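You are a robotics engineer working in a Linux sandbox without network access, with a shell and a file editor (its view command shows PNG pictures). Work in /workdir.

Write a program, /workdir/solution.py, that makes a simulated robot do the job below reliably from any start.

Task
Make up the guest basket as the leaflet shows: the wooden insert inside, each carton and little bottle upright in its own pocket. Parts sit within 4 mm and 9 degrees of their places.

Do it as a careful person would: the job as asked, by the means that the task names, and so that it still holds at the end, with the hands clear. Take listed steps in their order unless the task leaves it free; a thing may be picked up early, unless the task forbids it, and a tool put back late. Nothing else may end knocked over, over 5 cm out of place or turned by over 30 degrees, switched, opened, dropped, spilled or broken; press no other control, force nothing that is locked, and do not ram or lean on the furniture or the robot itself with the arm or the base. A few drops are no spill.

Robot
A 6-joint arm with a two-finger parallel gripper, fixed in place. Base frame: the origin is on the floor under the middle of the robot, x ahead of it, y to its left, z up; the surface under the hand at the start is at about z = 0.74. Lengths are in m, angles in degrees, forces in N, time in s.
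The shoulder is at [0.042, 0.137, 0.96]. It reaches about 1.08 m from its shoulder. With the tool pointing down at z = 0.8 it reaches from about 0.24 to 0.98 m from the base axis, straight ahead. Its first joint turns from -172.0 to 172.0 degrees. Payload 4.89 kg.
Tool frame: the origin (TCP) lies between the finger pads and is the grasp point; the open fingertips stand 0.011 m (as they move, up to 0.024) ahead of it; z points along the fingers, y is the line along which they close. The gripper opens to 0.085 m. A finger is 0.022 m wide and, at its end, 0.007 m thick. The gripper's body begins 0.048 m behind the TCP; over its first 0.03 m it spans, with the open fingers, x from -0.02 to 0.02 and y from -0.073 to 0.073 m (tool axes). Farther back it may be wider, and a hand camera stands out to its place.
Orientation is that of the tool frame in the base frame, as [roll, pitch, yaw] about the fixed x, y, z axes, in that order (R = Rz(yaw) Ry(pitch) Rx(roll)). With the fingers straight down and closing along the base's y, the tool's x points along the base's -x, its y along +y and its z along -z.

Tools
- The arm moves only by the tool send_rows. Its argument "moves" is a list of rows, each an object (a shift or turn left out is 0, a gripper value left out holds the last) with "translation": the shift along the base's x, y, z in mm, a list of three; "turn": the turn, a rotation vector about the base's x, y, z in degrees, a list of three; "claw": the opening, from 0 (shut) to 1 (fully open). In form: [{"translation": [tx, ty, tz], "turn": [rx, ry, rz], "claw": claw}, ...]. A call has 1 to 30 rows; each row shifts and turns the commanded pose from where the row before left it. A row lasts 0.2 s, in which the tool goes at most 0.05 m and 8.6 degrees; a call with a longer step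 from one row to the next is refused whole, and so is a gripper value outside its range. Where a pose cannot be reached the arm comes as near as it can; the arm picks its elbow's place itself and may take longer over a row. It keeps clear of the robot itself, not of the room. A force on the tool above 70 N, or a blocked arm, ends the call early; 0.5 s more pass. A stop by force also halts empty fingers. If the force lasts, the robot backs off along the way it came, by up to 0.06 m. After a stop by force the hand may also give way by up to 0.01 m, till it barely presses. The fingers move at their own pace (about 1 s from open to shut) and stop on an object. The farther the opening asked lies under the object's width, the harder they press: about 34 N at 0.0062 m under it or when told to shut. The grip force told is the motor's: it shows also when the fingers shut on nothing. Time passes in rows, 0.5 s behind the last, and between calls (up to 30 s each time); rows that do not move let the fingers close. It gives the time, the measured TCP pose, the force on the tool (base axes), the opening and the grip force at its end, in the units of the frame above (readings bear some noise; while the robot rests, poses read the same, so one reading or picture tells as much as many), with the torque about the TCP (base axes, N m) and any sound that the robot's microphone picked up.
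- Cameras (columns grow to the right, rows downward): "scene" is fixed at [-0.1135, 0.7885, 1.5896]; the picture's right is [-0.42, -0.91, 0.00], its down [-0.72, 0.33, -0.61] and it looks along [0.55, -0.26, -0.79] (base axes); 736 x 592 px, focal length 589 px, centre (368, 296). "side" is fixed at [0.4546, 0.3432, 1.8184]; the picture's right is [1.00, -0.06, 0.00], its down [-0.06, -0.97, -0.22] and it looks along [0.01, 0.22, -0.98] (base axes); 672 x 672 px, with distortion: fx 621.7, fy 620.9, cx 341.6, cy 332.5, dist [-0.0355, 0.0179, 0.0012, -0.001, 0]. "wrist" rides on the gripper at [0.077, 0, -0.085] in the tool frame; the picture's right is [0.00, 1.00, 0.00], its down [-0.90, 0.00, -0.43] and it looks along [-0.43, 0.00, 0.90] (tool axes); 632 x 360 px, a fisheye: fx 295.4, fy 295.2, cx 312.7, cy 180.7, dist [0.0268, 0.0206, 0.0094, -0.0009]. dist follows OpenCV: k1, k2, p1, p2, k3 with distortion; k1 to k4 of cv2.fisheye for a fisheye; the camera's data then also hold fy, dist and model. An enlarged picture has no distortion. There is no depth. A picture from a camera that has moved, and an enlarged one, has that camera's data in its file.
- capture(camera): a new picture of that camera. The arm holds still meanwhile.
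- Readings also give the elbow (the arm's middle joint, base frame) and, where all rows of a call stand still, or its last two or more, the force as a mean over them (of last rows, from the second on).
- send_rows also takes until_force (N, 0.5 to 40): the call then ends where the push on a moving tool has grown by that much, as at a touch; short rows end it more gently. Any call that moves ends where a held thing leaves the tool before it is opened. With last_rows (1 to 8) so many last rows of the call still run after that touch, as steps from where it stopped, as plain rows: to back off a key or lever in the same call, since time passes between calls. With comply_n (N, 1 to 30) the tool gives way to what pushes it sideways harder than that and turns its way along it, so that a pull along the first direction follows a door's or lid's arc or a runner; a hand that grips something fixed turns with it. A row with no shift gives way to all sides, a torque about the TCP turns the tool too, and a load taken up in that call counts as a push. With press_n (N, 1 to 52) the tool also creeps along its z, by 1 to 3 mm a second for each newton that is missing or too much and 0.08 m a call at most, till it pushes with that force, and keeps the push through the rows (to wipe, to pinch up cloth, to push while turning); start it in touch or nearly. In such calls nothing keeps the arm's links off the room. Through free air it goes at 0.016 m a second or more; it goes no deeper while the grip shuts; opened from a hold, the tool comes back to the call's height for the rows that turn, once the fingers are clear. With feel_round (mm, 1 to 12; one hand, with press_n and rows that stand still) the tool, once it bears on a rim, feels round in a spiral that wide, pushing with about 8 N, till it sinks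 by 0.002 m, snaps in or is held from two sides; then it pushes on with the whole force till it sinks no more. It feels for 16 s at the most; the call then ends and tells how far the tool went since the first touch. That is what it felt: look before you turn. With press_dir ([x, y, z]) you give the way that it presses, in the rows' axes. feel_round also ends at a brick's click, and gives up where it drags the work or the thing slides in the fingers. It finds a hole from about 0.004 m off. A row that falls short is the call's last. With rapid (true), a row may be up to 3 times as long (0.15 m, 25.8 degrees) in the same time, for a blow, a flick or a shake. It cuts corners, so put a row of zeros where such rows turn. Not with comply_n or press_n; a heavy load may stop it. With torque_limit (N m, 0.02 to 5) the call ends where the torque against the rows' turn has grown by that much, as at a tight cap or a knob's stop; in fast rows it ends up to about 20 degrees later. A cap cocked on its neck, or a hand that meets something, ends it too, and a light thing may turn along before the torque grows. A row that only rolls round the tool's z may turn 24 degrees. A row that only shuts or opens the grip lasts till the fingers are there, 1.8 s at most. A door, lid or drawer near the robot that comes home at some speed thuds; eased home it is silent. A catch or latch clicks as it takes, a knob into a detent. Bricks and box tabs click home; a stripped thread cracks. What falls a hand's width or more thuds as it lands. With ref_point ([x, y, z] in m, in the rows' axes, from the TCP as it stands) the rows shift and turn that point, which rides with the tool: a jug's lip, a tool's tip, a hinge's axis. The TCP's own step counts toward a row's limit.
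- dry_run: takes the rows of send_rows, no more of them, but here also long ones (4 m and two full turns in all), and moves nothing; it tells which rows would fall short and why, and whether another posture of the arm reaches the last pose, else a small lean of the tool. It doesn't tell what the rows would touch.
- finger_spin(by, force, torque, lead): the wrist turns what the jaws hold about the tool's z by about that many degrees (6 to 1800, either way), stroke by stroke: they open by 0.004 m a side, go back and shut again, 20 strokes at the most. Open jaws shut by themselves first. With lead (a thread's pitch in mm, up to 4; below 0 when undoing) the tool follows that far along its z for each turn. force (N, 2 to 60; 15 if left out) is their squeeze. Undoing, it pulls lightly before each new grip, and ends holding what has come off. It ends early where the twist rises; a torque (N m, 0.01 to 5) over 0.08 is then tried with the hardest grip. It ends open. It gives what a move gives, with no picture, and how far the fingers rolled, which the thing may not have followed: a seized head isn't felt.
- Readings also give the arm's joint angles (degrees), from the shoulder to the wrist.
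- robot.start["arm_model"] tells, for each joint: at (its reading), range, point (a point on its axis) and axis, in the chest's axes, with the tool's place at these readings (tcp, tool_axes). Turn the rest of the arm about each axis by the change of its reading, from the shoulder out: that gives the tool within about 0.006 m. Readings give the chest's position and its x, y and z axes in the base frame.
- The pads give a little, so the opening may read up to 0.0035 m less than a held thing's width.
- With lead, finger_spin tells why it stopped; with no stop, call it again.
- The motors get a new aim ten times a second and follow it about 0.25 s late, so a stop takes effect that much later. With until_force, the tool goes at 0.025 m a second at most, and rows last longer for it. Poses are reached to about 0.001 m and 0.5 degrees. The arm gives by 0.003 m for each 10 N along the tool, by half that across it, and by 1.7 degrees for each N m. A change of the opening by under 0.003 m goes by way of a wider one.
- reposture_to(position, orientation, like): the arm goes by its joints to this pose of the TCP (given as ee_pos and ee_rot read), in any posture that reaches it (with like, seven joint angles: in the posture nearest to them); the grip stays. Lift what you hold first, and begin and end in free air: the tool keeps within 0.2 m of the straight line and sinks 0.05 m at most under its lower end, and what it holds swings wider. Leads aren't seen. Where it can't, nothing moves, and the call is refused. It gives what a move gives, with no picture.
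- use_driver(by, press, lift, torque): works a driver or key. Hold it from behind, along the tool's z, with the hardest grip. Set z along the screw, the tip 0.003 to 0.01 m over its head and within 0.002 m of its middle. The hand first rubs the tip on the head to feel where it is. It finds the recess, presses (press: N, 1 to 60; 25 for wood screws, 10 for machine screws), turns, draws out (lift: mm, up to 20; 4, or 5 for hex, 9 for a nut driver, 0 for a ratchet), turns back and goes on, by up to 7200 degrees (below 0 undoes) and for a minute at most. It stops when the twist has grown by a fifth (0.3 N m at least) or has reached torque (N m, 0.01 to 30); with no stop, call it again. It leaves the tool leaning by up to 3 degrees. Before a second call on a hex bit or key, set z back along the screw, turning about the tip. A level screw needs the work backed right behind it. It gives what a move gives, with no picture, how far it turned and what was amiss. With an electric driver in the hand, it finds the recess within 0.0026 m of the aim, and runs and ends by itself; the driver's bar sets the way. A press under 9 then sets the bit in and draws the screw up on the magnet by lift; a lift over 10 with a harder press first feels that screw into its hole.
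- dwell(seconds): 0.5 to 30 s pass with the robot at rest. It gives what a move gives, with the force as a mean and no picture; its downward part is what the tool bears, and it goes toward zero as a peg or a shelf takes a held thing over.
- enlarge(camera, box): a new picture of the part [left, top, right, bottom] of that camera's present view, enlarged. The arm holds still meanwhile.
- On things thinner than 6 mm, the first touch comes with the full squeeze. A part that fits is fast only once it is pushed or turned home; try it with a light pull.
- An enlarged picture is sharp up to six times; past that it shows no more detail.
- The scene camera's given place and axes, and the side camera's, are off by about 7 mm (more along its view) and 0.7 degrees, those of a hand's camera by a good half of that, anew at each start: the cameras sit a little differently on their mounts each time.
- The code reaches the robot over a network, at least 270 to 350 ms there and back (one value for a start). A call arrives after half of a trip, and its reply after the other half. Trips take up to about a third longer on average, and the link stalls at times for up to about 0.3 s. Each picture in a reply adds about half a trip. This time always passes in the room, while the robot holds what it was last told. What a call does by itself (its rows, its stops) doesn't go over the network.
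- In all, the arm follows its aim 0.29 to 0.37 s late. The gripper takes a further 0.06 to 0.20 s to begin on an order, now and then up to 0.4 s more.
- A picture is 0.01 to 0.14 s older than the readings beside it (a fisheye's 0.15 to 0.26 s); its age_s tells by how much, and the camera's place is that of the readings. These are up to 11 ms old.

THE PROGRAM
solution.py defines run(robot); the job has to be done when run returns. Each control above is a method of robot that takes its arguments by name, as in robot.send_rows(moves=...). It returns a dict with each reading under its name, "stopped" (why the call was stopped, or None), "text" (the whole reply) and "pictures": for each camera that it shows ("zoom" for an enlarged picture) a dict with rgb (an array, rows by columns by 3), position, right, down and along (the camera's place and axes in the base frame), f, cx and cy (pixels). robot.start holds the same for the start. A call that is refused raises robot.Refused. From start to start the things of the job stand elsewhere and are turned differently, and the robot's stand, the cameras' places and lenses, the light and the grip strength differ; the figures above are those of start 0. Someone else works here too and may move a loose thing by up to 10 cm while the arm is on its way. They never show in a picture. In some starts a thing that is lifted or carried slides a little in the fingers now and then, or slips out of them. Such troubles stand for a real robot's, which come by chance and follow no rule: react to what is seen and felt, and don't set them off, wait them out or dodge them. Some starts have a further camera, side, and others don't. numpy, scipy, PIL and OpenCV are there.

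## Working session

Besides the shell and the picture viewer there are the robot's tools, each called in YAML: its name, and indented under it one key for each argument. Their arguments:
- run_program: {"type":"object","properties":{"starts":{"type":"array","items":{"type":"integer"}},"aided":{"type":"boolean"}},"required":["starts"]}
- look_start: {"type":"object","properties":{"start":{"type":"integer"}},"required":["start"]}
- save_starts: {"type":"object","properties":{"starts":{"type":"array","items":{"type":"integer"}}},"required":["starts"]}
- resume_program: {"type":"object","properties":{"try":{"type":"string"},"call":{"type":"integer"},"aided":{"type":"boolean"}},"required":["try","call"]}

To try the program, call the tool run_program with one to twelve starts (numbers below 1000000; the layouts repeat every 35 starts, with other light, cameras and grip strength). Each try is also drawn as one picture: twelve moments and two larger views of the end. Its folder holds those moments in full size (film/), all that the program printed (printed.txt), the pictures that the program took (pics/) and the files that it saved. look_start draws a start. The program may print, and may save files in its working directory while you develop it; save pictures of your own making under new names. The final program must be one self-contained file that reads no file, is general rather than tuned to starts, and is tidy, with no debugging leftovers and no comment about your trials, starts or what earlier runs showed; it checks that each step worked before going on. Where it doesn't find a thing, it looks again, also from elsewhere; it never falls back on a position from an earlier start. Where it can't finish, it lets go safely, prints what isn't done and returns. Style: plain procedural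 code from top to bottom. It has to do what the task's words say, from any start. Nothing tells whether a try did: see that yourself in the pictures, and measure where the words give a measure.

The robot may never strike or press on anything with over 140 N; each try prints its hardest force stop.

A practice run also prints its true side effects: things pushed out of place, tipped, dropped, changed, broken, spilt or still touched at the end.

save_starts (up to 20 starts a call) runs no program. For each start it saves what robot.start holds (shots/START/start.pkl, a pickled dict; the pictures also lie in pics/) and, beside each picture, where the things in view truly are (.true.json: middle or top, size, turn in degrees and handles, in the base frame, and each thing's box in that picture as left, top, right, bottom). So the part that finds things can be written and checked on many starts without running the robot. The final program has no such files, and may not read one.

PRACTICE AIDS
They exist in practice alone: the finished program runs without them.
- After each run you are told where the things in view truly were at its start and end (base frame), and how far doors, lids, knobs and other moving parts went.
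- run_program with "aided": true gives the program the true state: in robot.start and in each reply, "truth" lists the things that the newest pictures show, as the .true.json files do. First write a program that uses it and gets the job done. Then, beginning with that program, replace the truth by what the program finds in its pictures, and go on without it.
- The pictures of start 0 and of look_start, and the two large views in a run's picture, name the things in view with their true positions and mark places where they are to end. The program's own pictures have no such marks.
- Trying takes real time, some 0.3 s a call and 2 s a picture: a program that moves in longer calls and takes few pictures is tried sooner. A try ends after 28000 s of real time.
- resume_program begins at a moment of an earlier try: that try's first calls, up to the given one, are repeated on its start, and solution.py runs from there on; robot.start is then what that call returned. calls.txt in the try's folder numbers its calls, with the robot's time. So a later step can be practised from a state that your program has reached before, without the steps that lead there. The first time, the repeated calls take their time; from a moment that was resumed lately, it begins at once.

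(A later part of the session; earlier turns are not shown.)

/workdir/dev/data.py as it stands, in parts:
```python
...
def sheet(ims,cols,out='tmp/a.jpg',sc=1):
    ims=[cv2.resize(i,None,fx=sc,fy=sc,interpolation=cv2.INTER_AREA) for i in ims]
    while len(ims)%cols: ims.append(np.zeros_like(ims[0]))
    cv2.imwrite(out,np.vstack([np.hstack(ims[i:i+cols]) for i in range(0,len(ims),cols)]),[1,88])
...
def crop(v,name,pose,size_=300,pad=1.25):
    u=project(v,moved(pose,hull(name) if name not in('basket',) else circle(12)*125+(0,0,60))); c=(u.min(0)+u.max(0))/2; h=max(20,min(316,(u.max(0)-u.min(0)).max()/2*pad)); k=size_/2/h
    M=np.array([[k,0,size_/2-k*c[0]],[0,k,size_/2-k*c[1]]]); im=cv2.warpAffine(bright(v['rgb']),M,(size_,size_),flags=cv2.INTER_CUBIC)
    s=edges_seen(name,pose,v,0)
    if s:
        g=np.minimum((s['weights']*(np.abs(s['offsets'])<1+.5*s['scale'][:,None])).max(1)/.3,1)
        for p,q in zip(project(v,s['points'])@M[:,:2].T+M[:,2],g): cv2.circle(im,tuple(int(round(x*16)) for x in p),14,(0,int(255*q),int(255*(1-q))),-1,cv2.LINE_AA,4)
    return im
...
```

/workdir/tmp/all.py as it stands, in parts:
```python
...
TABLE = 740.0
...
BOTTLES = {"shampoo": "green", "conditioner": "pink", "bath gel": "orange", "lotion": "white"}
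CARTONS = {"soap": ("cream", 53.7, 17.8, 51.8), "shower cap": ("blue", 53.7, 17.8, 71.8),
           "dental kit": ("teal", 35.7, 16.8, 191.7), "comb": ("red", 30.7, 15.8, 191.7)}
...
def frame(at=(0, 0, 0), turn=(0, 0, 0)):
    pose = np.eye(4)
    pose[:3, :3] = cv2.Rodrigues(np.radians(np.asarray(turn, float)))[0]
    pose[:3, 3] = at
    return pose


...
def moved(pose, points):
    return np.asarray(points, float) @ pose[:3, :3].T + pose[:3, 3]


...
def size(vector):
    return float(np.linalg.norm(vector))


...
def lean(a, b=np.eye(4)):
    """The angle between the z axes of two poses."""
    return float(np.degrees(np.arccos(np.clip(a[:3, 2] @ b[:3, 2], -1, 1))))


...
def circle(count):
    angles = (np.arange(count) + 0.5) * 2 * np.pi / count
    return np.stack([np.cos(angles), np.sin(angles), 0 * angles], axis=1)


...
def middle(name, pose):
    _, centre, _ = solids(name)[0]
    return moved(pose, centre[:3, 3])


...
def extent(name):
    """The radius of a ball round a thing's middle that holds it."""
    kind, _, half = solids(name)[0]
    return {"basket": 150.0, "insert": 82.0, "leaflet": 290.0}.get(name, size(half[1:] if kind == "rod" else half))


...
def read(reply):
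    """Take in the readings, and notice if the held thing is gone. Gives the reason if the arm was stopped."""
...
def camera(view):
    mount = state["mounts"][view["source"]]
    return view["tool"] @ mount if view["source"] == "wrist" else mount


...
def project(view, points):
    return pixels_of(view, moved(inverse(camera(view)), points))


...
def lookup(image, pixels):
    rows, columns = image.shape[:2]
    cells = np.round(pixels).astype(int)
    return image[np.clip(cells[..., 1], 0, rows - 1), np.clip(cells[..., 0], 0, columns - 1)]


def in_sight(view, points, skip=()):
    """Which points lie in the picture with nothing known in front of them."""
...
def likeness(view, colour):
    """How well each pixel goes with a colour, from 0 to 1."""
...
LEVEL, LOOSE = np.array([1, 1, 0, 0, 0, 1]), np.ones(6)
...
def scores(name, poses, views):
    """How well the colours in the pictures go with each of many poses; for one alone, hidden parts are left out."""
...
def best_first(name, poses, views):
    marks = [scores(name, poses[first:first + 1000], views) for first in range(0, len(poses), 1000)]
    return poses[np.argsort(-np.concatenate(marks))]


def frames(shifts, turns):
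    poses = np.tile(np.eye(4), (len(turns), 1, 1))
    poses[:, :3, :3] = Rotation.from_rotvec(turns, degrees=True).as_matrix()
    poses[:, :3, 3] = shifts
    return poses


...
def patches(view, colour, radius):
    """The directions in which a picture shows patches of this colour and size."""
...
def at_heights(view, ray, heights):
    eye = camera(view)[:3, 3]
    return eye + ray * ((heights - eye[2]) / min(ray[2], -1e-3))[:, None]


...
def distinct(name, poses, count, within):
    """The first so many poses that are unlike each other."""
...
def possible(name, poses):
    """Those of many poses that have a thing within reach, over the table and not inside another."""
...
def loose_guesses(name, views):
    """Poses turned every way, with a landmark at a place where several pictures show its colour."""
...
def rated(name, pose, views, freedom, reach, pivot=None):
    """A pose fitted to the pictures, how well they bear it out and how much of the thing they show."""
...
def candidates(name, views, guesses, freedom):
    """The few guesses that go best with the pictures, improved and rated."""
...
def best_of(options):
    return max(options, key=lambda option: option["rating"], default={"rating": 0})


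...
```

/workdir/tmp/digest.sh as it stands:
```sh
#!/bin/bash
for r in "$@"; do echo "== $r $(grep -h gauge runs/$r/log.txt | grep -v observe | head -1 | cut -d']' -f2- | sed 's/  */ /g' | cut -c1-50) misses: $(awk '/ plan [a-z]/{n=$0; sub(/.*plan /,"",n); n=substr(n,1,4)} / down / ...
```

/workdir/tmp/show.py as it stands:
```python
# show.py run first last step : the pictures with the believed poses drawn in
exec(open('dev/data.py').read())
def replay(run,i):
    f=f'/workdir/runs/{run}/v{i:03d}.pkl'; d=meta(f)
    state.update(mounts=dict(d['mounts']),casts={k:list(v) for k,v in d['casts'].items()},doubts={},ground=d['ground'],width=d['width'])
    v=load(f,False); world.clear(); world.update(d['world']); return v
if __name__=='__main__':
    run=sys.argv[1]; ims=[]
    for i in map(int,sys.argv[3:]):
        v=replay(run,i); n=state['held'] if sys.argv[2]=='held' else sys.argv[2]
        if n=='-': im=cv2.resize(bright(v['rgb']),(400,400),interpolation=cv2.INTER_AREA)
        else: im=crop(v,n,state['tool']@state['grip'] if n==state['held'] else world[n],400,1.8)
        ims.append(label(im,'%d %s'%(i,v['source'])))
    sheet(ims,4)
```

run_program:
  starts: [1,2,4,5,7,8,10,11,19,25,26,28]
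  aided: true

```text
start 1: the program ran to its end; ended at 830 s after 401 calls; force stops 0; side effects: none; picture: runs/038_start1/film.png
truly, at the start (base frame, m): guest basket middle [0.471, 0.601, 0.784], turned -42.0 degrees; wooden insert middle [0.309, 0.789, 0.773], turned -60.0 degrees; guest soap carton middle [0.648, 0.495, 0.766], turned 81.0 degrees; shower cap carton middle [0.772, 0.425, 0.776], turned 77.0 degrees; dental kit carton middle [0.481, 0.34, 0.748], turned 54.0 degrees; comb carton middle [0.634, 0.398, 0.748], turned 38.0 degrees; guest shampoo miniature middle [0.104, 0.611, 0.767], turned 12.0 degrees; guest conditioner miniature middle [0.266, 0.512, 0.767], turned 78.0 degrees; guest bath gel miniature middle [0.192, 0.609, 0.767], turned 158.0 degrees; guest lotion miniature middle [0.055, 0.818, 0.767], turned -23.0 degrees
truly, at the end (base frame, m): guest basket middle [0.471, 0.601, 0.784], turned -42.0 degrees; wooden insert middle [0.471, 0.601, 0.778], turned -42.0 degrees; guest soap carton middle [0.45, 0.637, 0.775], turned 138.0 degrees; shower cap carton middle [0.51, 0.583, 0.785], turned -42.0 degrees; dental kit carton middle [0.486, 0.651, 0.845], turned -42.0 degrees; comb carton middle [0.518, 0.624, 0.845], turned -42.0 degrees; guest shampoo miniature middle [0.42, 0.615, 0.776], turned 164.0 degrees; guest conditioner miniature middle [0.428, 0.576, 0.776], turned -48.0 degrees; guest bath gel miniature middle [0.452, 0.555, 0.776], turned -145.0 degrees; guest lotion miniature middle [0.49, 0.552, 0.776], turned -116.0 degrees
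The guest basket is made up.

start 2: the program ran to its end; ended at 1219 s after 544 calls; force stops 0; side effects: none; picture: runs/038_start2/film.png
truly, at the start (base frame, m): guest basket middle [0.559, 0.612, 0.784], turned -42.0 degrees; wooden insert middle [0.38, 0.811, 0.773], turned -33.0 degrees; guest soap carton middle [0.449, 0.464, 0.766], turned -26.0 degrees; shower cap carton middle [0.733, 0.435, 0.776], turned 132.0 degrees; dental kit carton middle [0.543, 0.341, 0.748], turned 32.0 degrees; comb carton middle [0.724, 0.368, 0.748], turned 48.0 degrees; guest shampoo miniature middle [0.169, 0.811, 0.767], turned 50.0 degrees; guest conditioner miniature middle [0.321, 0.941, 0.767], turned 57.0 degrees; guest bath gel miniature middle [0.351, 0.59, 0.767], turned -75.0 degrees; guest lotion miniature middle [0.251, 0.941, 0.767], turned -139.0 degrees
truly, at the end (base frame, m): guest basket middle [0.559, 0.612, 0.784], turned -42.0 degrees; wooden insert middle [0.56, 0.613, 0.778], turned -41.0 degrees; guest soap carton middle [0.537, 0.649, 0.775], turned -41.0 degrees; shower cap carton middle [0.598, 0.594, 0.785], turned 139.0 degrees; dental kit carton middle [0.574, 0.664, 0.845], turned -43.0 degrees; comb carton middle [0.606, 0.636, 0.845], turned -41.0 degrees; guest shampoo miniature middle [0.509, 0.626, 0.776], turned 130.0 degrees; guest conditioner miniature middle [0.516, 0.588, 0.776], turned -159.0 degrees; guest bath gel miniature middle [0.539, 0.567, 0.776], turned -93.0 degrees; guest lotion miniature middle [0.579, 0.564, 0.776], turned -77.0 degrees; leaflet middle [0.741, 0.787, 0.873], turned -43.0 degrees
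The guest basket is made up.

start 4: the program ran to its end; ended at 746 s after 375 calls; force stops 0; side effects: none; picture: runs/038_start4/film.png
truly, at the start (base frame, m): guest basket middle [0.304, 0.546, 0.784], turned 138.0 degrees; wooden insert middle [0.346, 0.908, 0.773], turned 123.0 degrees; guest soap carton middle [0.658, 0.551, 0.766], turned -120.0 degrees; shower cap carton middle [0.565, 0.636, 0.776], turned 174.0 degrees; dental kit carton middle [0.558, 0.387, 0.748], turned 75.0 degrees; comb carton middle [0.6, 0.499, 0.748], turned 41.0 degrees; guest shampoo miniature middle [0.604, 0.717, 0.767], turned -141.0 degrees; guest conditioner miniature middle [0.148, 0.626, 0.767], turned -131.0 degrees; guest bath gel miniature middle [0.111, 0.935, 0.767], turned 9.0 degrees; guest lotion miniature middle [0.3, 0.763, 0.767], turned 180.0 degrees
truly, at the end (base frame, m): guest basket middle [0.303, 0.541, 0.784], turned 138.0 degrees; wooden insert middle [0.303, 0.54, 0.778], turned -43.0 degrees; guest soap carton middle [0.282, 0.578, 0.775], turned -43.0 degrees; shower cap carton middle [0.342, 0.521, 0.785], turned -43.0 degrees; dental kit carton middle [0.32, 0.592, 0.845], turned -43.0 degrees; comb carton middle [0.351, 0.562, 0.845], turned 137.0 degrees; guest shampoo miniature middle [0.253, 0.554, 0.776], turned -159.0 degrees; guest conditioner miniature middle [0.259, 0.516, 0.776], turned -135.0 degrees; guest bath gel miniature middle [0.283, 0.494, 0.776], turned 63.0 degrees; guest lotion miniature middle [0.321, 0.491, 0.776], turned 148.0 degrees
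The guest basket is made up.

start 5: the program ran to its end; ended at 1040 s after 514 calls; force stops 0; side effects: none; picture: runs/038_start5/film.png
truly, at the start (base frame, m): guest basket middle [0.6, 0.622, 0.784], turned 119.0 degrees; wooden insert middle [0.429, 0.934, 0.773], turned 86.0 degrees; guest soap carton middle [0.594, 0.311, 0.766], turned 10.0 degrees; shower cap carton middle [0.828, 0.474, 0.776], turned -84.0 degrees; dental kit carton middle [0.723, 0.306, 0.748], turned 48.0 degrees; comb carton middle [0.767, 0.363, 0.748], turned 45.0 degrees; guest shampoo miniature middle [0.337, 0.637, 0.767], turned -158.0 degrees; guest conditioner miniature middle [0.42, 0.729, 0.767], turned 129.0 degrees; guest bath gel miniature middle [0.245, 0.535, 0.767], turned 100.0 degrees; guest lotion miniature middle [0.289, 0.661, 0.767], turned -166.0 degrees
truly, at the end (base frame, m): guest basket middle [0.6, 0.622, 0.784], turned 119.0 degrees; wooden insert middle [0.601, 0.622, 0.778], turned -61.0 degrees; guest soap carton middle [0.592, 0.663, 0.775], turned -62.0 degrees; shower cap carton middle [0.631, 0.592, 0.785], turned -61.0 degrees; dental kit carton middle [0.632, 0.665, 0.845], turned -61.0 degrees; comb carton middle [0.652, 0.627, 0.845], turned -61.0 degrees; guest shampoo miniature middle [0.557, 0.652, 0.776], turned -151.0 degrees; guest conditioner miniature middle [0.551, 0.613, 0.776], turned 33.0 degrees; guest bath gel miniature middle [0.567, 0.585, 0.776], turned -23.0 degrees; guest lotion miniature middle [0.603, 0.569, 0.776], turned 51.0 degrees; leaflet middle [0.799, 0.809, 0.873], turned -46.0 degrees
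The guest basket is made up.

start 7: the program ran to its end; ended at 1315 s after 599 calls; force stops 0; side effects: none; picture: runs/038_start7/film.png
truly, at the start (base frame, m): guest basket middle [0.591, 0.501, 0.784], turned -46.0 degrees; wooden insert middle [0.405, 0.683, 0.773], turned -43.0 degrees; guest soap carton middle [0.503, 0.303, 0.766], turned 112.0 degrees; shower cap carton middle [0.665, 0.633, 0.776], turned -31.0 degrees; dental kit carton middle [0.662, 0.206, 0.748], turned 70.0 degrees; comb carton middle [0.79, 0.334, 0.748], turned 24.0 degrees; guest shampoo miniature middle [0.305, 0.536, 0.767], turned -160.0 degrees; guest conditioner miniature middle [0.358, 0.499, 0.767], turned -60.0 degrees; guest bath gel miniature middle [0.43, 0.419, 0.767], turned -34.0 degrees; guest lotion miniature middle [0.384, 0.851, 0.767], turned 65.0 degrees
truly, at the end (base frame, m): guest basket middle [0.588, 0.5, 0.784], turned -44.0 degrees; wooden insert middle [0.588, 0.499, 0.778], turned -45.0 degrees; guest soap carton middle [0.567, 0.535, 0.775], turned 135.0 degrees; shower cap carton middle [0.625, 0.479, 0.785], turned -45.0 degrees; dental kit carton middle [0.679, 0.589, 0.748], turned 16.0 degrees; comb carton middle [0.637, 0.518, 0.845], turned -45.0 degrees; guest shampoo miniature middle [0.537, 0.514, 0.776], turned -85.0 degrees; guest conditioner miniature middle [0.543, 0.476, 0.776], turned -60.0 degrees; guest bath gel miniature middle [0.567, 0.454, 0.776], turned 160.0 degrees; guest lotion miniature middle [0.605, 0.45, 0.776], turned 124.0 degrees; leaflet middle [0.819, 0.687, 0.873], turned -48.0 degrees
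Not in place: dental kit

start 8: the program ran to its end; ended at 1028 s after 483 calls; force stops 0; side effects: none; picture: runs/038_start8/film.png
truly, at the start (base frame, m): guest basket middle [0.538, 0.474, 0.784], turned -34.0 degrees; wooden insert middle [0.39, 0.674, 0.773], turned -38.0 degrees; guest soap carton middle [0.733, 0.375, 0.766], turned -102.0 degrees; shower cap carton middle [0.818, 0.162, 0.776], turned 121.0 degrees; dental kit carton middle [0.534, 0.194, 0.748], turned 31.0 degrees; comb carton middle [0.698, 0.263, 0.748], turned 51.0 degrees; guest shampoo miniature middle [0.309, 0.376, 0.767], turned -15.0 degrees; guest conditioner miniature middle [0.263, 0.76, 0.767], turned -141.0 degrees; guest bath gel miniature middle [0.286, 0.569, 0.767], turned 67.0 degrees; guest lotion miniature middle [0.184, 0.727, 0.767], turned 50.0 degrees
truly, at the end (base frame, m): guest basket middle [0.538, 0.476, 0.784], turned -34.0 degrees; wooden insert middle [0.539, 0.475, 0.778], turned -35.0 degrees; guest soap carton middle [0.512, 0.508, 0.775], turned 145.0 degrees; shower cap carton middle [0.579, 0.462, 0.785], turned 145.0 degrees; dental kit carton middle [0.546, 0.527, 0.845], turned -35.0 degrees; comb carton middle [0.582, 0.502, 0.845], turned -35.0 degrees; guest shampoo miniature middle [0.486, 0.482, 0.776], turned 168.0 degrees; guest conditioner miniature middle [0.497, 0.445, 0.776], turned 14.0 degrees; guest bath gel miniature middle [0.525, 0.426, 0.776], turned -12.0 degrees; guest lotion miniature middle [0.564, 0.429, 0.776], turned -20.0 degrees; leaflet middle [0.718, 0.751, 0.873], turned -43.0 degrees
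The guest basket is made up.

start 10: the program ran to its end; ended at 806 s after 402 calls; force stops 0; side effects: none; picture: runs/038_start10/film.png
truly, at the start (base frame, m): guest basket middle [0.397, 0.441, 0.784], turned -139.0 degrees; wooden insert middle [0.307, 0.694, 0.773], turned 32.0 degrees; guest soap carton middle [0.536, 0.556, 0.766], turned 42.0 degrees; shower cap carton middle [0.574, 0.495, 0.776], turned -68.0 degrees; dental kit carton middle [0.535, 0.254, 0.748], turned 45.0 degrees; comb carton middle [0.67, 0.325, 0.748], turned 61.0 degrees; guest shampoo miniature middle [0.259, 0.548, 0.767], turned -49.0 degrees; guest conditioner miniature middle [0.053, 0.698, 0.767], turned 113.0 degrees; guest bath gel miniature middle [0.253, 0.868, 0.767], turned 31.0 degrees; guest lotion miniature middle [0.197, 0.581, 0.767], turned 157.0 degrees
truly, at the end (base frame, m): guest basket middle [0.396, 0.436, 0.784], turned -139.0 degrees; wooden insert middle [0.397, 0.436, 0.778], turned 41.0 degrees; guest soap carton middle [0.359, 0.418, 0.775], turned 41.0 degrees; shower cap carton middle [0.42, 0.472, 0.785], turned -139.0 degrees; dental kit carton middle [0.347, 0.457, 0.845], turned -139.0 degrees; comb carton middle [0.381, 0.485, 0.845], turned 41.0 degrees; guest shampoo miniature middle [0.377, 0.387, 0.776], turned -47.0 degrees; guest conditioner miniature middle [0.415, 0.388, 0.776], turned 58.0 degrees; guest bath gel miniature middle [0.441, 0.409, 0.776], turned -163.0 degrees; guest lotion miniature middle [0.448, 0.449, 0.776], turned -83.0 degrees
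The guest basket is made up.

start 11: the program ran to its end; ended at 1571 s after 699 calls; force stops 0; side effects: none; picture: runs/038_start11/film.png
truly, at the start (base frame, m): guest basket middle [0.312, 0.434, 0.784], turned -136.0 degrees; wooden insert middle [0.375, 0.773, 0.773], turned -45.0 degrees; guest soap carton middle [0.721, 0.422, 0.766], turned 112.0 degrees; shower cap carton middle [0.843, 0.606, 0.776], turned -87.0 degrees; dental kit carton middle [0.517, 0.3, 0.748], turned 14.0 degrees; comb carton middle [0.651, 0.353, 0.748], turned 61.0 degrees; guest shampoo miniature middle [0.238, 0.593, 0.767], turned -101.0 degrees; guest conditioner miniature middle [0.535, 0.592, 0.767], turned 163.0 degrees; guest bath gel miniature middle [0.154, 0.693, 0.767], turned -114.0 degrees; guest lotion miniature middle [0.508, 0.666, 0.767], turned -36.0 degrees
truly, at the end (base frame, m): guest basket middle [0.306, 0.407, 0.784], turned -145.0 degrees; wooden insert middle [0.306, 0.407, 0.778], turned 34.0 degrees; guest soap carton middle [0.266, 0.395, 0.775], turned -146.0 degrees; shower cap carton middle [0.333, 0.441, 0.785], turned 34.0 degrees; dental kit carton middle [0.26, 0.434, 0.845], turned -146.0 degrees; comb carton middle [0.296, 0.457, 0.845], turned 34.0 degrees; guest shampoo miniature middle [0.28, 0.361, 0.776], turned -118.0 degrees; guest conditioner miniature middle [0.32, 0.358, 0.776], turned 161.0 degrees; guest bath gel miniature middle [0.346, 0.376, 0.776], turned -54.0 degrees; guest lotion miniature middle [0.358, 0.414, 0.776], turned -87.0 degrees
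The guest basket is made up.

start 19: the program ran to its end; ended at 1286 s after 565 calls; force stops 0; side effects: none; picture: runs/038_start19/film.png
truly, at the start (base frame, m): guest basket middle [0.355, 0.539, 0.784], turned -135.0 degrees; wooden insert middle [0.161, 0.866, 0.773], turned 80.0 degrees; guest soap carton middle [0.818, 0.599, 0.766], turned 26.0 degrees; shower cap carton middle [0.498, 0.346, 0.776], turned -148.0 degrees; dental kit carton middle [0.55, 0.401, 0.748], turned 50.0 degrees; comb carton middle [0.689, 0.492, 0.748], turned 29.0 degrees; guest shampoo miniature middle [0.434, 0.726, 0.767], turned 23.0 degrees; guest conditioner miniature middle [0.181, 0.623, 0.767], turned -175.0 degrees; guest bath gel miniature middle [0.238, 0.704, 0.767], turned -132.0 degrees; guest lotion miniature middle [0.108, 0.528, 0.767], turned 118.0 degrees
truly, at the end (base frame, m): guest basket middle [0.354, 0.539, 0.784], turned -135.0 degrees; wooden insert middle [0.355, 0.539, 0.778], turned 44.0 degrees; guest soap carton middle [0.318, 0.519, 0.775], turned 44.0 degrees; shower cap carton middle [0.375, 0.577, 0.785], turned -136.0 degrees; dental kit carton middle [0.305, 0.557, 0.845], turned 44.0 degrees; comb carton middle [0.335, 0.587, 0.845], turned 44.0 degrees; guest shampoo miniature middle [0.337, 0.489, 0.776], turned -72.0 degrees; guest conditioner miniature middle [0.376, 0.494, 0.776], turned 144.0 degrees; guest bath gel miniature middle [0.399, 0.516, 0.776], turned -63.0 degrees; guest lotion miniature middle [0.406, 0.554, 0.776], turned -3.0 degrees
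The guest basket is made up.

start 25: the program ran to its end; ended at 1007 s after 459 calls; force stops 0; side effects: none; picture: runs/038_start25/film.png
truly, at the start (base frame, m): guest basket middle [0.476, 0.608, 0.784], turned -47.0 degrees; wooden insert middle [0.307, 0.796, 0.773], turned 115.0 degrees; guest soap carton middle [0.472, 0.299, 0.766], turned -59.0 degrees; shower cap carton middle [0.412, 0.44, 0.776], turned -94.0 degrees; dental kit carton middle [0.58, 0.338, 0.748], turned 40.0 degrees; comb carton middle [0.641, 0.401, 0.748], turned 52.0 degrees; guest shampoo miniature middle [0.359, 0.486, 0.767], turned 135.0 degrees; guest conditioner miniature middle [0.332, 0.424, 0.767], turned -133.0 degrees; guest bath gel miniature middle [0.112, 0.686, 0.767], turned -100.0 degrees; guest lotion miniature middle [0.113, 0.825, 0.767], turned -36.0 degrees
truly, at the end (base frame, m): guest basket middle [0.478, 0.608, 0.784], turned -47.0 degrees; wooden insert middle [0.478, 0.608, 0.778], turned -48.0 degrees; guest soap carton middle [0.46, 0.646, 0.775], turned -48.0 degrees; shower cap carton middle [0.515, 0.586, 0.785], turned 132.0 degrees; dental kit carton middle [0.5, 0.657, 0.845], turned -48.0 degrees; comb carton middle [0.527, 0.624, 0.845], turned -48.0 degrees; guest shampoo miniature middle [0.429, 0.626, 0.776], turned -156.0 degrees; guest conditioner miniature middle [0.433, 0.587, 0.776], turned -107.0 degrees; guest bath gel miniature middle [0.454, 0.565, 0.776], turned 21.0 degrees; guest lotion miniature middle [0.492, 0.557, 0.776], turned -59.0 degrees
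The guest basket is made up.

start 26: the program ran to its end; ended at 1179 s after 563 calls; force stops 0; side effects: none; picture: runs/038_start26/film.png
truly, at the start (base frame, m): guest basket middle [0.401, 0.378, 0.784], turned -134.0 degrees; wooden insert middle [0.424, 0.786, 0.773], turned -59.0 degrees; guest soap carton middle [0.464, 0.611, 0.766], turned 72.0 degrees; shower cap carton middle [0.607, 0.553, 0.776], turned 49.0 degrees; dental kit carton middle [0.66, 0.285, 0.748], turned 48.0 degrees; comb carton middle [0.737, 0.364, 0.748], turned 19.0 degrees; guest shampoo miniature middle [0.173, 0.542, 0.767], turned 8.0 degrees; guest conditioner miniature middle [0.302, 0.648, 0.767], turned 71.0 degrees; guest bath gel miniature middle [0.536, 0.463, 0.767], turned 169.0 degrees; guest lotion miniature middle [0.172, 0.635, 0.767], turned 179.0 degrees
truly, at the end (base frame, m): guest basket middle [0.401, 0.379, 0.784], turned -134.0 degrees; wooden insert middle [0.4, 0.378, 0.778], turned -135.0 degrees; guest soap carton middle [0.438, 0.399, 0.775], turned -135.0 degrees; shower cap carton middle [0.379, 0.341, 0.785], turned 45.0 degrees; dental kit carton middle [0.45, 0.361, 0.845], turned 45.0 degrees; comb carton middle [0.419, 0.329, 0.845], turned -134.0 degrees; guest shampoo miniature middle [0.415, 0.428, 0.776], turned 42.0 degrees; guest conditioner miniature middle [0.377, 0.424, 0.776], turned 44.0 degrees; guest bath gel miniature middle [0.354, 0.4, 0.776], turned -77.0 degrees; guest lotion miniature middle [0.35, 0.362, 0.776], turned 112.0 degrees
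The guest basket is made up.

start 28: the program ran to its end; ended at 926 s after 426 calls; force stops 0; side effects: none; picture: runs/038_start28/film.png
truly, at the start (base frame, m): guest basket middle [0.754, -0.069, 0.784], turned 91.0 degrees; wooden insert middle [0.646, 0.205, 0.773], turned -89.0 degrees; guest soap carton middle [0.845, -0.385, 0.766], turned -49.0 degrees; shower cap carton middle [0.902, -0.312, 0.776], turned 76.0 degrees; dental kit carton middle [0.528, -0.3, 0.748], turned -11.0 degrees; comb carton middle [0.741, -0.324, 0.748], turned -4.0 degrees; guest shampoo miniature middle [0.857, 0.271, 0.767], turned -40.0 degrees; guest conditioner miniature middle [0.637, 0.326, 0.767], turned 31.0 degrees; guest bath gel miniature middle [0.53, -0.119, 0.767], turned -176.0 degrees; guest lotion miniature middle [0.497, -0.018, 0.767], turned 19.0 degrees
truly, at the end (base frame, m): guest basket middle [0.755, -0.069, 0.784], turned 91.0 degrees; wooden insert middle [0.755, -0.069, 0.778], turned -89.0 degrees; guest soap carton middle [0.766, -0.028, 0.775], turned 91.0 degrees; shower cap carton middle [0.768, -0.109, 0.785], turned 92.0 degrees; dental kit carton middle [0.804, -0.046, 0.845], turned -89.0 degrees; comb carton middle [0.803, -0.089, 0.845], turned -88.0 degrees; guest shampoo miniature middle [0.731, -0.022, 0.776], turned 49.0 degrees; guest conditioner miniature middle [0.708, -0.054, 0.776], turned -93.0 degrees; guest bath gel miniature middle [0.708, -0.086, 0.776], turned 137.0 degrees; guest lotion miniature middle [0.733, -0.117, 0.776], turned -171.0 degrees; leaflet middle [1.025, 0.011, 0.873], turned -87.0 degrees
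The guest basket is made up.
```

```bash
cd /workdir; grep -c INJECT runs/038*/log.txt | cut -d: -f2 | paste -sd+ | bc; grep -n "dental\|plan NONE" runs/038_start7/log.txt | sed 's/  */ /g' | cut -c1-150 | tail -32; tmp/digest.sh $(ls runs | grep ^038) | grep -E '^==' | sed 's/gauge.*misses/misses/'; grep -h "TRAVEL failed" runs/038*/log.txt | grep -v "in lower" | cut -d']' -f2-;  ls runs/038_start7/v*.pkl | tail -1
```

```text
267:[819.4 387 181] next dental kit True 0
268:[819.4 387 183] plan dental kit home cost 5.7 tilt 45 w 35.7 48.7 at [ 0. 17.6 187.3] back [ 0. 0. 30.]
269:[831.0 391 184] observe dental kit r 0.95 sh 1.00 change 0.6mm 0.0deg err [ 0.8 -0.6 0.4] tilt 90.0/90 <take #173
270:[837.4 394 184] observe dental kit r 0.93 sh 1.00 change 0.2mm 0.0deg err [ 0.6 -0.5 0.4] tilt 90.0/90 <take #175
271:[845.1 397 184] take dental kit True opening 36.1
272:[845.1 397 184] lower dental kit 28.87 402.95 0
274:[847.9 398 184] !! DROPPED dental kit [592.4 290.3 892.6]
277:[847.9 398 184] next dental kit True 1
278:[857.6 403 186] observe dental kit r 0.92 sh 1.00 err [0.2 1. 0.4] tilt 90.0/90 <search #178
279:[857.6 403 186] next dental kit True 1.5
280:[857.6 403 188] plan dental kit home cost 5.6 tilt 45 w 35.7 48.7 at [ 0. 17.6 187.3] back [ 0. 0. 30.]
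281:[870.7 407 188] observe dental kit r 0.95 sh 1.00 change 0.8mm 0.0deg err [-0.1 0.3 0.4] tilt 90.0/90 <take #180
282:[877.1 410 189] observe dental kit r 0.93 sh 1.00 change 0.2mm 0.0deg err [0. 0.4 0.4] tilt 90.0/90 <take #182
283:[885.2 413 189] take dental kit True opening 35.9
284:[885.2 413 189] lower dental kit 29.8 402.08 0
285:[891.2 414 189] !! SLID dental kit [ 42.9 -5.5 146.7]
286:[891.2 414 189] !! INJECT dental kit 21 26
287:[893.2 415 189] !! DROPPED dental kit [ 601.8 533.8 1029.3]
289:[893.2 415 189] next dental kit True 2.5
290:[900.9 420 192] observe dental kit r 0.00 sh 1.00 <search #185
291:[926.8 433 201] observe dental kit r 0.00 sh 1.00 <search #192
292:[926.8 433 201] next dental kit True 6.0
293:[957.5 446 208] observe dental kit r 0.00 sh 1.00 <search #199
294:[957.5 446 208] next dental kit True 9.5
295:[986.1 459 214] observe dental kit r 0.00 sh 1.00 <search #206
296:[986.1 459 214] next dental kit True 13.0
297:[1013.9 472 220] observe dental kit r 0.00 sh 1.00 <search #213
304:[1045.5 482 224] !! MOVED dental kit [-2. 4. -1.] tilt 125 hand at [-41.6 -82.1 192.1]
341:[1174.4 534 255] !! MOVED dental kit [-3. 5. -2.] tilt 123 hand at [ 55.3 23.1 -11.5]
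345:[1176.2 535 255] !! MOVED dental kit [ 7. 3. -5.] tilt 117 hand at [58.3 18.5 -9.3]
346:[1178.1 536 255] !! MOVED dental kit [-3. 1. -1.] tilt 116 hand at [51.4 15.5 -4.2]
347:[1180.1 537 255] !! MOVED dental kit [ 6. -7. -49.] tilt 90 hand at [55.6 14.5 25.5]
== 038_start1  misses: 
== 038_start10  misses: 
== 038_start11  misses: loti 
== 038_start19  misses: 
== 038_start2  misses: 
== 038_start25  misses: 
== 038_start26  misses: soap soap soap comb 
== 038_start28  misses: 
== 038_start4  misses: 
== 038_start5  misses: 
== 038_start7  misses: soap 
== 038_start8  misses: 
 !! TRAVEL failed in show_held [395.6 599.4 915.4]
 !! TRAVEL failed in show_held [294.2 698.4 916.1]
 !! TRAVEL failed in show_held [ 682.   334.6 1040.4]
 !! TRAVEL failed in show_held [180.4 757.6 908.9]
runs/038_start7/v273.pklbash: bc: command not found
```

```bash
cd /workdir && export OMP_NUM_THREADS=1 OPENBLAS_NUM_THREADS=1 && sed -n '285,380p' runs/038_start7/log.txt | grep -v "observe insert\|observe basket" | sed 's/  */ /g' | cut -c1-140 | head -70; python3 tmp/show.py 038_start7 - 183 184 185 188 192 190
```

```text
[891.2 414 189] !! SLID dental kit [ 42.9 -5.5 146.7]
[891.2 414 189] !! INJECT dental kit 21 26
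[893.2 415 189] !! DROPPED dental kit [ 601.8 533.8 1029.3]
[893.2 415 189] !! TRAVEL failed in lower [ 598.3 538.6 1028.7]
[893.2 415 189] next dental kit True 2.5
[900.9 420 192] observe dental kit r 0.00 sh 1.00 <search #185
[926.8 433 201] observe dental kit r 0.00 sh 1.00 <search #192
[926.8 433 201] next dental kit True 6.0
[957.5 446 208] observe dental kit r 0.00 sh 1.00 <search #199
[957.5 446 208] next dental kit True 9.5
[986.1 459 214] observe dental kit r 0.00 sh 1.00 <search #206
[986.1 459 214] next dental kit True 13.0
[1013.9 472 220] observe dental kit r 0.00 sh 1.00 <search #213
[1013.9 472 220] next comb True 0
[1013.9 472 223] plan comb home cost 6.9 tilt 30 w 30.7 43.7 at [ 0. 22. 154.4] back [ 0. 0. 30.]
[1026.0 475 223] observe comb r 0.90 sh 1.00 change 0.4mm 0.0deg err [-0.1 -0.1 -0.1] tilt 90.0/90 <take #215
[1032.4 478 223] observe comb r 0.90 sh 1.00 change 0.4mm 0.0deg err [ 0.3 -0.2 -0.1] tilt 90.0/90 <take #217
[1040.4 481 224] take comb True opening 31.4
[1040.4 481 224] lower comb 28.73 332.1 0
[1045.5 482 224] !! MOVED dental kit [-2. 4. -1.] tilt 125 hand at [-41.6 -82.1 192.1]
[1045.5 482 224] !! SLID comb [ 95.3 -24.1 172.2]
[1045.5 482 224] HEARD thud
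[1045.5 482 224] !! INJECT comb 17 22
[1047.2 483 224] !! DROPPED comb [633.6 503.9 996.8]
[1047.2 483 224] !! TRAVEL failed in lower [624.8 504.4 996.2]
[1047.2 483 224] next comb True 1
[1054.7 488 227] observe comb r 0.77 sh 1.00 err [ 0.5 0.5 -0.9] tilt 81.8/82 <search #220
[1054.7 488 227] next comb True 1.5
[1054.7 488 230] plan comb home cost 6.7 tilt 29 w 30.7 43.7 at [ 0. -22. 154.4] back [ 0. 0. 30.]
[1066.9 491 230] observe comb r 0.74 sh 1.00 change 0.6mm 0.2deg err [ 0. 0.5 -0.6] tilt 81.8/82 <take #222
[1073.6 494 231] observe comb r 0.85 sh 0.95 change 0.3mm 0.7deg err [ 0.2 0.5 -0.3] tilt 81.9/82 <take #224
[1076.8 495 231] !! MOVED comb [ 0. -2. -2.] tilt 82 hand at [-15.8 54.5 50.7]
[1078.8 496 231] take comb False opening 43.7
[1078.8 496 231] next comb True 2.0
[1086.9 501 234] observe comb r 0.73 sh 1.00 err [-0.1 0.5 -0.9] tilt 82.2/82 <search #227
[1086.9 501 234] next comb True 2.5
[1086.9 501 238] plan comb STOP [510.6 703.5 747.9] cost 12.2 tilt 16 w 30.7 43.7 at [ 0. -21.4 161.4] back [ 0. 0. 30.]
[1099.1 504 239] observe comb r 0.85 sh 1.00 change 0.8mm 1.0deg err [ 0.1 -0. -0.3] tilt 82.2/82 <take #229
[1105.8 507 239] observe comb r 0.84 sh 1.00 change 0.5mm 0.7deg err [ 0.3 0.4 -0.1] tilt 82.2/82 <take #231
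[1111.0 509 239] take comb False opening 43.7
[1111.0 509 239] next comb True 3.0
[1119.2 514 243] observe comb r 0.70 sh 1.00 err [ 0.3 -0.8 -1.9] tilt 79.9/82 <search #234
[1119.2 514 243] next comb True 3.5
[1119.2 514 246] plan comb STOP [510.6 703.5 747.9] cost 12.5 tilt 14 w 30.7 43.7 at [ 0. 25.4 169.7] back [ 0. 0. 30.]
[1131.0 517 247] observe comb r 0.89 sh 1.00 change 1.9mm 2.2deg err [-0. 0.4 -0.4] tilt 82.0/82 <take #236
[1137.6 520 247] observe comb r 0.89 sh 0.69 change 0.3mm 0.2deg err [ 0.2 0.3 -0.3] tilt 81.9/82 <take #238
[1141.5 521 247] !! MOVED comb [ 1. -2. -3.] tilt 82 hand at [-14.2 68.2 44.9]
[1143.4 522 247] take comb False opening 43.3
[1143.4 522 247] next comb True 4.0
[1151.6 527 250] observe comb r 0.78 sh 1.00 err [ 0.1 0.6 -0.4] tilt 82.5/82 <search #241
[1151.6 527 250] next comb True 4.5
[1151.6 527 254] plan comb STOP [510.6 703.5 747.9] cost 12.6 tilt 8 w 30.7 43.7 at [ 0. 25.4 155.7] back [ 0. 0. 30.]
[1163.5 530 255] observe comb r 0.84 sh 1.00 change 1.1mm 2.2deg err [-0.1 0. -1.2] tilt 80.9/82 <take #243
[1170.1 533 255] observe comb r 0.84 sh 0.74 change 1.6mm 2.1deg err [ 0.1 -0.2 0.3] tilt 82.7/82 <take #245
[1174.4 534 255] !! MOVED insert [-3. -1. 0.] tilt 0 hand at [136.3 110.1 15.5]
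[1174.4 534 255] !! MOVED soap [-3. -2. 0.] tilt 0 hand at [157.3 73.1 18.5]
[1174.4 534 255] !! MOVED dental kit [-3. 5. -2.] tilt 123 hand at [ 55.3 23.1 -11.5]
[1174.4 534 255] !! MOVED comb [ -4. -9. -12.] tilt 90 hand at [-10.7 55.1 33.5]
[1174.4 534 255] !! MOVED shampoo [-3. -2. 0.] tilt 0 hand at [187.3 94.1 17.5]
[1174.4 534 255] !! MOVED conditioner [-2. -2. 0.] tilt 0 hand at [182.3 132.1 17.5]
[1176.2 535 255] !! MOVED dental kit [ 7. 3. -5.] tilt 117 hand at [58.3 18.5 -9.3]
[1178.1 536 255] !! MOVED dental kit [-3. 1. -1.] tilt 116 hand at [51.4 15.5 -4.2]
[1180.1 537 255] !! MOVED dental kit [ 6. -7. -49.] tilt 90 hand at [55.6 14.5 25.5]
[1180.1 537 255] take comb False opening 44.0
[1180.1 537 255] next comb True 5.0
[1188.4 542 258] observe comb r 0.86 sh 1.00 err [-1.1 0.2 -0.1] tilt 90.0/90 <search #248
[1188.4 542 258] next comb True 5.5
[1188.4 542 261] plan comb STOP [338.4 787.7 747.9] cost 14.8 tilt 58 w 30.7 43.7 at [ 0. 16.1 1.8] back [ 0. 0. 30.]
[1205.1 546 262] observe comb r 0.83 sh 1.00 change 0.5mm 0.0deg err [-0.6 0.4 -0.1] tilt 90.0/90 <take #250
[1211.8 549 262] observe comb r 0.85 sh 1.00 change 0.3mm 0.1deg err [-0.3 0.3 -0.1] tilt 90.0/90 <take #252
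```

View /workdir/tmp/a.jpg

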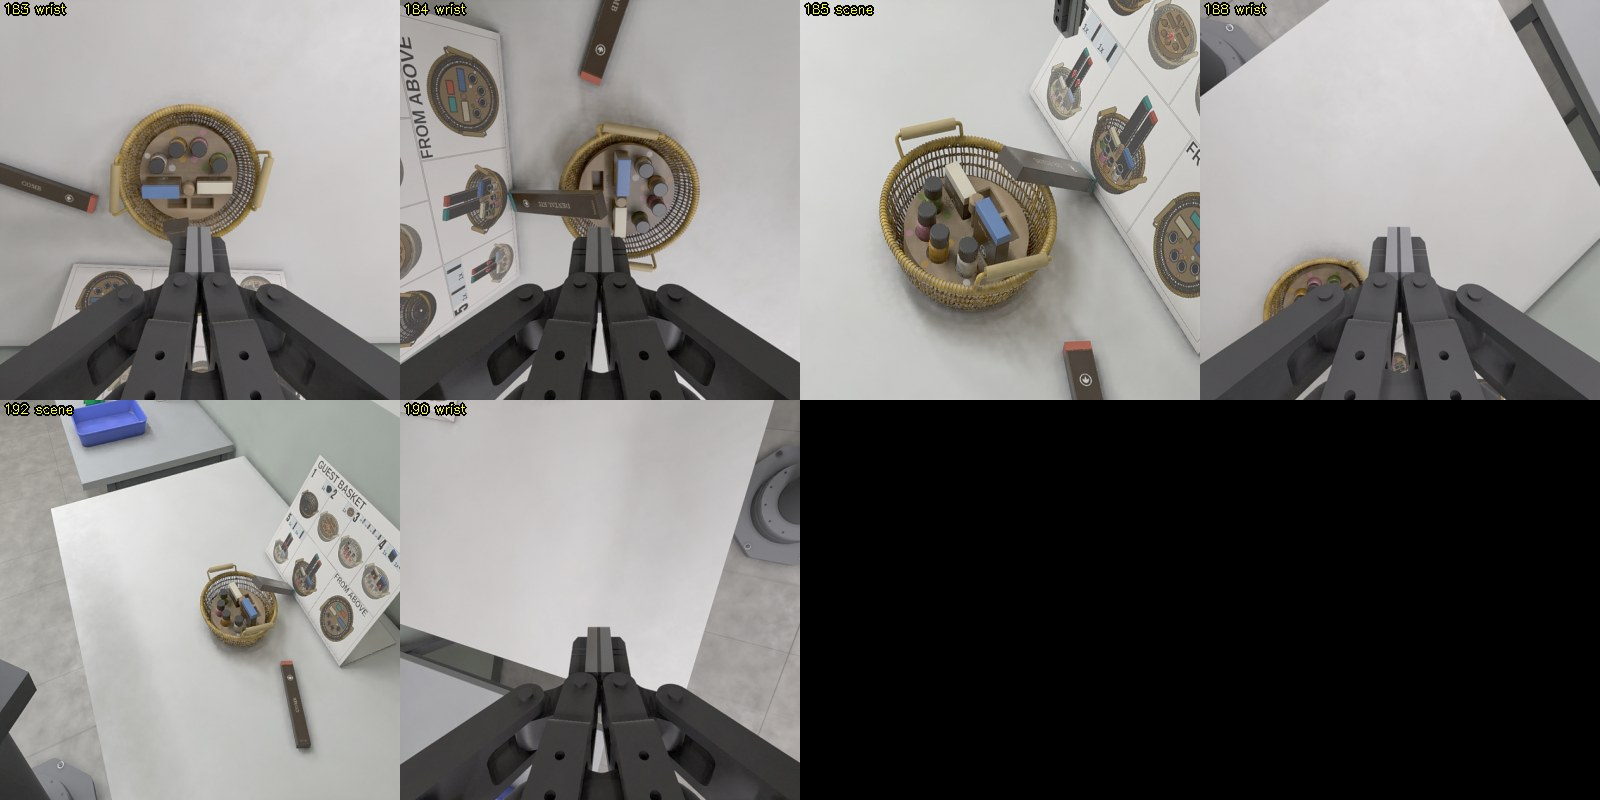

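```bash
cd /workdir && export OMP_NUM_THREADS=1 OPENBLAS_NUM_THREADS=1 && cat tmp/show.py | head -40 && cat > tmp/r10.py <<'EOF'
exec(open('tmp/show.py').read().split("if __name__")[0])
run='038_start7'; name='dental kit'
vs=[replay(run,i) for i in (183,184,185)]
print(vs[-1]['d']['truth'][name]['centre'],vs[-1]['d']['truth'][name]['tilt'])
_l=landmarks
for z,r in ((91,18),(25,18),(91,12)):
    landmarks=lambda n:[("dark",np.array([0,0,z]),r)]
    t=time.process_time(); g=loose_guesses(name,vs); print(len(g),len(possible(name,g)))
    c=candidates(name,vs,g,LOOSE)
    print(z,r,time.process_time()-t)
    for o in c: print('  ',round(o['rating'],2),round(o['share'],2),middle(name,o['pose']),lean(o['pose']))
o=best_of(c)
sheet([crop(v,name,o['pose'],500,2.6) for v in vs],3)
EOF
timeout 400 python3 -u tmp/r10.py
```

```text
# show.py run first last step : the pictures with the believed poses drawn in
exec(open('dev/data.py').read())
def replay(run,i):
    f=f'/workdir/runs/{run}/v{i:03d}.pkl'; d=meta(f)
    state.update(mounts=dict(d['mounts']),casts={k:list(v) for k,v in d['casts'].items()},doubts={},ground=d['ground'],width=d['width'])
    v=load(f,False); world.clear(); world.update(d['world']); return v
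if __name__=='__main__':
    run=sys.argv[1]; ims=[]
    for i in map(int,sys.argv[3:]):
        v=replay(run,i); n=state['held'] if sys.argv[2]=='held' else sys.argv[2]
        if n=='-': im=cv2.resize(bright(v['rgb']),(400,400),interpolation=cv2.INTER_AREA)
        else: im=crop(v,n,state['tool']@state['grip'] if n==state['held'] else world[n],400,1.8)
        ims.append(label(im,'%d %s'%(i,v['source'])))
    sheet(ims,4)
[0.675, 0.586, 0.805] 125
12500 2932
91 18 0.7888562490000002
   0.42 0.46 [898.12 525.68 862.02] 35.11133250992973
   0.45 0.43 [894.99 536.33 869.83] 56.82174939910264
   0.44 0.52 [895.05 522.54 835.64] 47.323687293983525
   0.42 0.46 [896.18 545.07 863.03] 57.80117217998996
   0.42 0.31 [907.31 536.87 814.83] 67.1805933113986
12500 6289
25 18 0.8892806199999999
12500 7500
91 12 1.3939552100000001
   0.38 1.0 [656.09 545.17 857.81] 105.29748492989795
   0.4 1.0 [649.37 559.45 819.19] 90.2529903187715
   0.31 1.0 [645.97 564.81 816.31] 87.96029916531792
   0.3 0.99 [647.53 561.24 821.95] 93.76262643253409
   0.33 0.98 [650.39 556.42 824.98] 87.96010126936847
```

```bash
cd /workdir && export OMP_NUM_THREADS=1 OPENBLAS_NUM_THREADS=1 && cat > tmp/r10.py <<'EOF'
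exec(open('tmp/show.py').read().split("if __name__")[0])
run='038_start7'; name='dental kit'
vs=[replay(run,i) for i in (183,184,185)]
c0=np.array([675,586,805.])
R=frames((0,0,0),Rotation.random(60000,0).as_rotvec(degrees=True)); R=R[np.abs(R[:,2,2]-np.cos(np.radians(125)))<.04]
g=frame(c0)@R@frame((0,0,-95.85))
print(len(g),len(possible(name,g)))
g=best_first(name,g,vs)
c=[rated(name,p,vs,LOOSE,6) for p in distinct(name,g,30,5)]
o=best_of(c); print(round(o['rating'],2),round(o['share'],2),middle(name,o['pose']),lean(o['pose']), scores(name,np.array([o['pose']]*2),vs), scores(name,o['pose'][None],vs), len(possible(name,o['pose'][None])))
print(scores(name,g[:5],vs))
ims=[crop(v,name,o['pose'],500,1.6) for v in vs]
for v in vs:
    ims.append(cv2.resize(np.dstack([likeness(v,'teal'),likeness(v,'dark'),likeness(v,'dark')]).astype(np.float32)*255,(500,500)).astype(np.uint8))
    print(len(patches(v,'teal',13)),len(patches(v,'dark',14)))
sheet(ims,3)
EOF
timeout 400 python3 -u tmp/r10.py
```

```text
2426 2426
0.74 1.0 [674.38 586.21 804.73] 125.05443395059767 [0.54 0.54] [0.54] 1
[0.56 0.54 0.53 0.48 0.47]
0 16
4 16
4 16
```

View /workdir/tmp/a.jpg

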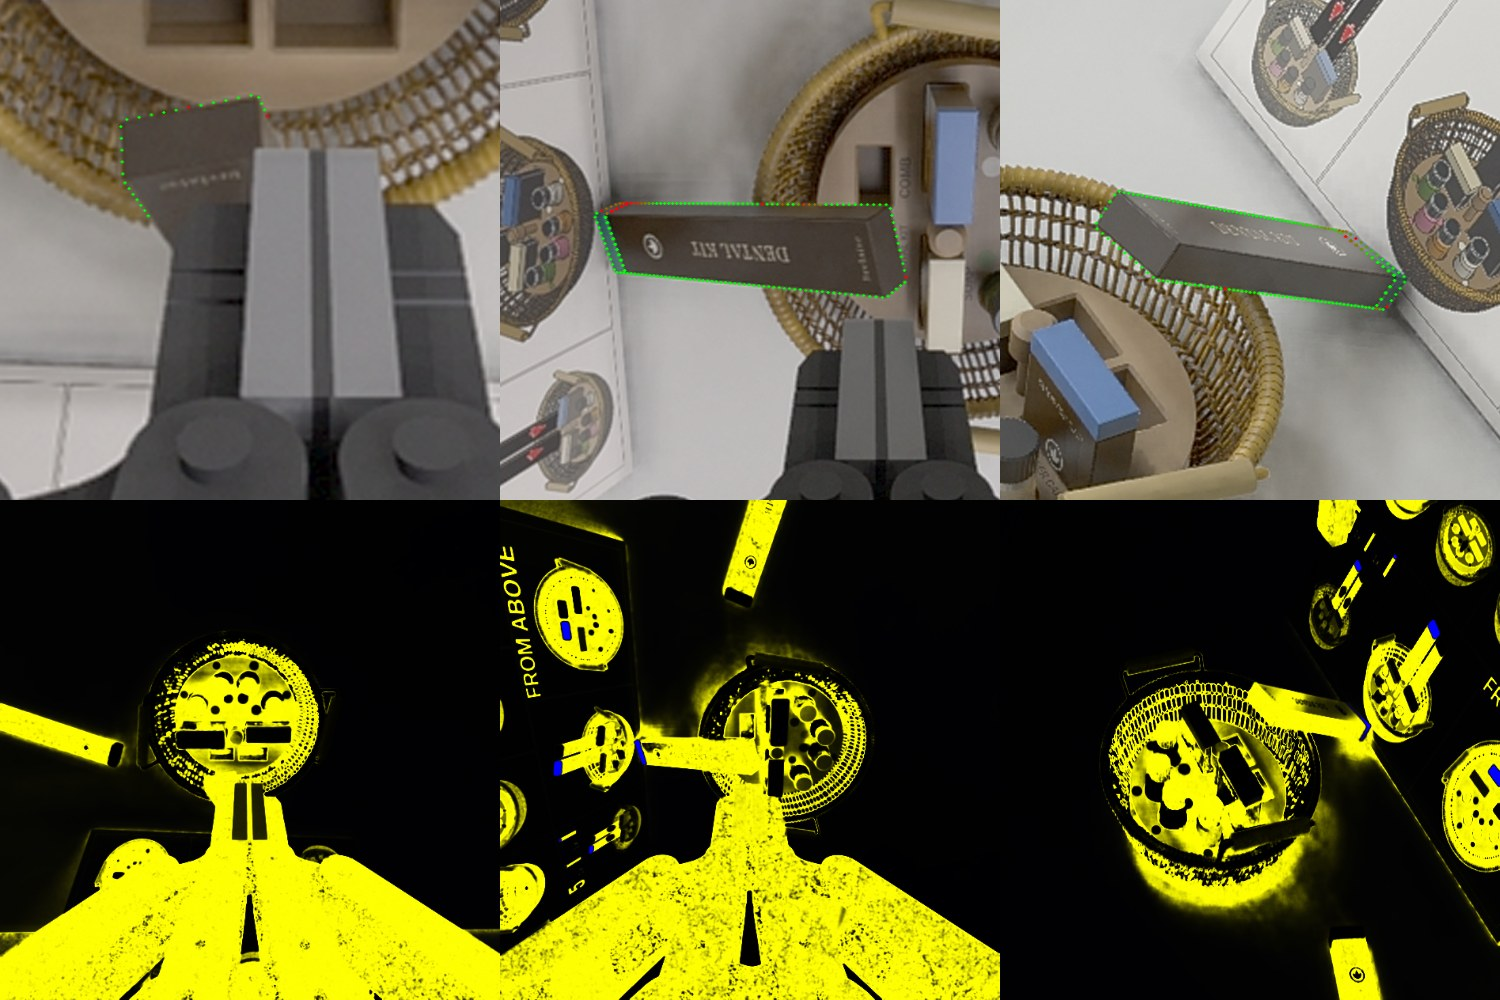

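```bash
cd /workdir && export OMP_NUM_THREADS=1 OPENBLAS_NUM_THREADS=1 && cat > tmp/loose_new.py <<'EOF'
def loose_guesses_new(name, views):
    """Poses turned every way, with a landmark at a place where several pictures show its colour."""
    found = [np.zeros((0, 4, 4))]
    most, turns = (12, 150) if name in BOTTLES else (5, 2500) if name in CARTONS else (30, 500)
    turned = frames((0, 0, 0), Rotation.random(turns, 0).as_rotvec(degrees=True))
    for colour, centre, radius in landmarks(name):
        heights = TABLE + np.arange(8, 100 + extent(name), 6)
        places = [at_heights(view, ray, heights) for view in views for ray in patches(view, colour, radius)]
        if not places:
            continue
        places, agreed = np.vstack(places), 0
        for view in views:
            patch = moved(camera(view), circle(7) * radius / 2) - camera(view)[:3, 3]
            match = lookup(likeness(view, colour), project(view, places[:, None] + patch)).mean(axis=1)
            agreed += np.where(in_sight(view, places, skip=(name,)), match - 0.3, 0)
        order, chosen = np.argsort(-agreed), []
        firsts = np.sort(np.unique(order // len(heights), return_index=True)[1])  # the best place for each patch
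        for tried, count in ((order[:300], most), (order[firsts], most + 8)):
            for place in places[tried]:
                if len(chosen) < count and all(size(place - other) > min(13, radius * 0.7) for other in chosen):
                    chosen.append(place)
                    found.append(frame(place) @ turned @ frame(-centre))
    return np.vstack(found)
EOF
cat > tmp/r10.py <<'EOF'
exec(open('tmp/show.py').read().split("if __name__")[0]); exec(open('tmp/loose_new.py').read())
run='038_start7'; name='dental kit'
vs=[replay(run,i) for i in (183,184,185)]
c0=np.array([675,586,805.])
g=loose_guesses_new(name,vs); print(np.round([moved(p,landmarks(name)[0][1]) for p in g[::2500]]))
for o in candidates(name,vs,g,LOOSE): print('  ',round(o['rating'],2),round(o['share'],2),middle(name,o['pose']),lean(o['pose']))
for v in vs:
    for r in patches(v,'teal',13.15): print(v['source'],at_heights(v,r,np.array([752.]))[0])
EOF
timeout 400 python3 -u tmp/r10.py
```

```text
[[857. 567. 814.]
 [773. 683. 850.]
 [773. 675. 856.]
 [853. 563. 826.]
 [773. 690. 844.]
 [675. 882. 748.]
 [673. 840. 760.]
 [721. 654. 754.]
 [730. 655. 748.]]
   0.36 0.87 [712.15 643.56 794.45] 65.50570261571548
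   0.39 0.96 [711.99 624.13 819.43] 84.11294458844952
   0.43 0.64 [639.3  617.88 752.75] 96.33262570122979
   0.34 0.72 [712.56 641.75 795.5 ] 65.1349836153283
   0.34 0.84 [716.08 634.47 799.2 ] 59.795590970723595
wrist [882.29 590.76 752.  ]
wrist [788.2  759.74 752.  ]
wrist [720.11 655.14 752.  ]
wrist [671.17 848.74 752.  ]
scene [870.04 642.55 752.  ]
scene [778.52 810.88 752.  ]
scene [676.18 876.74 752.  ]
scene [728.29 649.14 752.  ]
```

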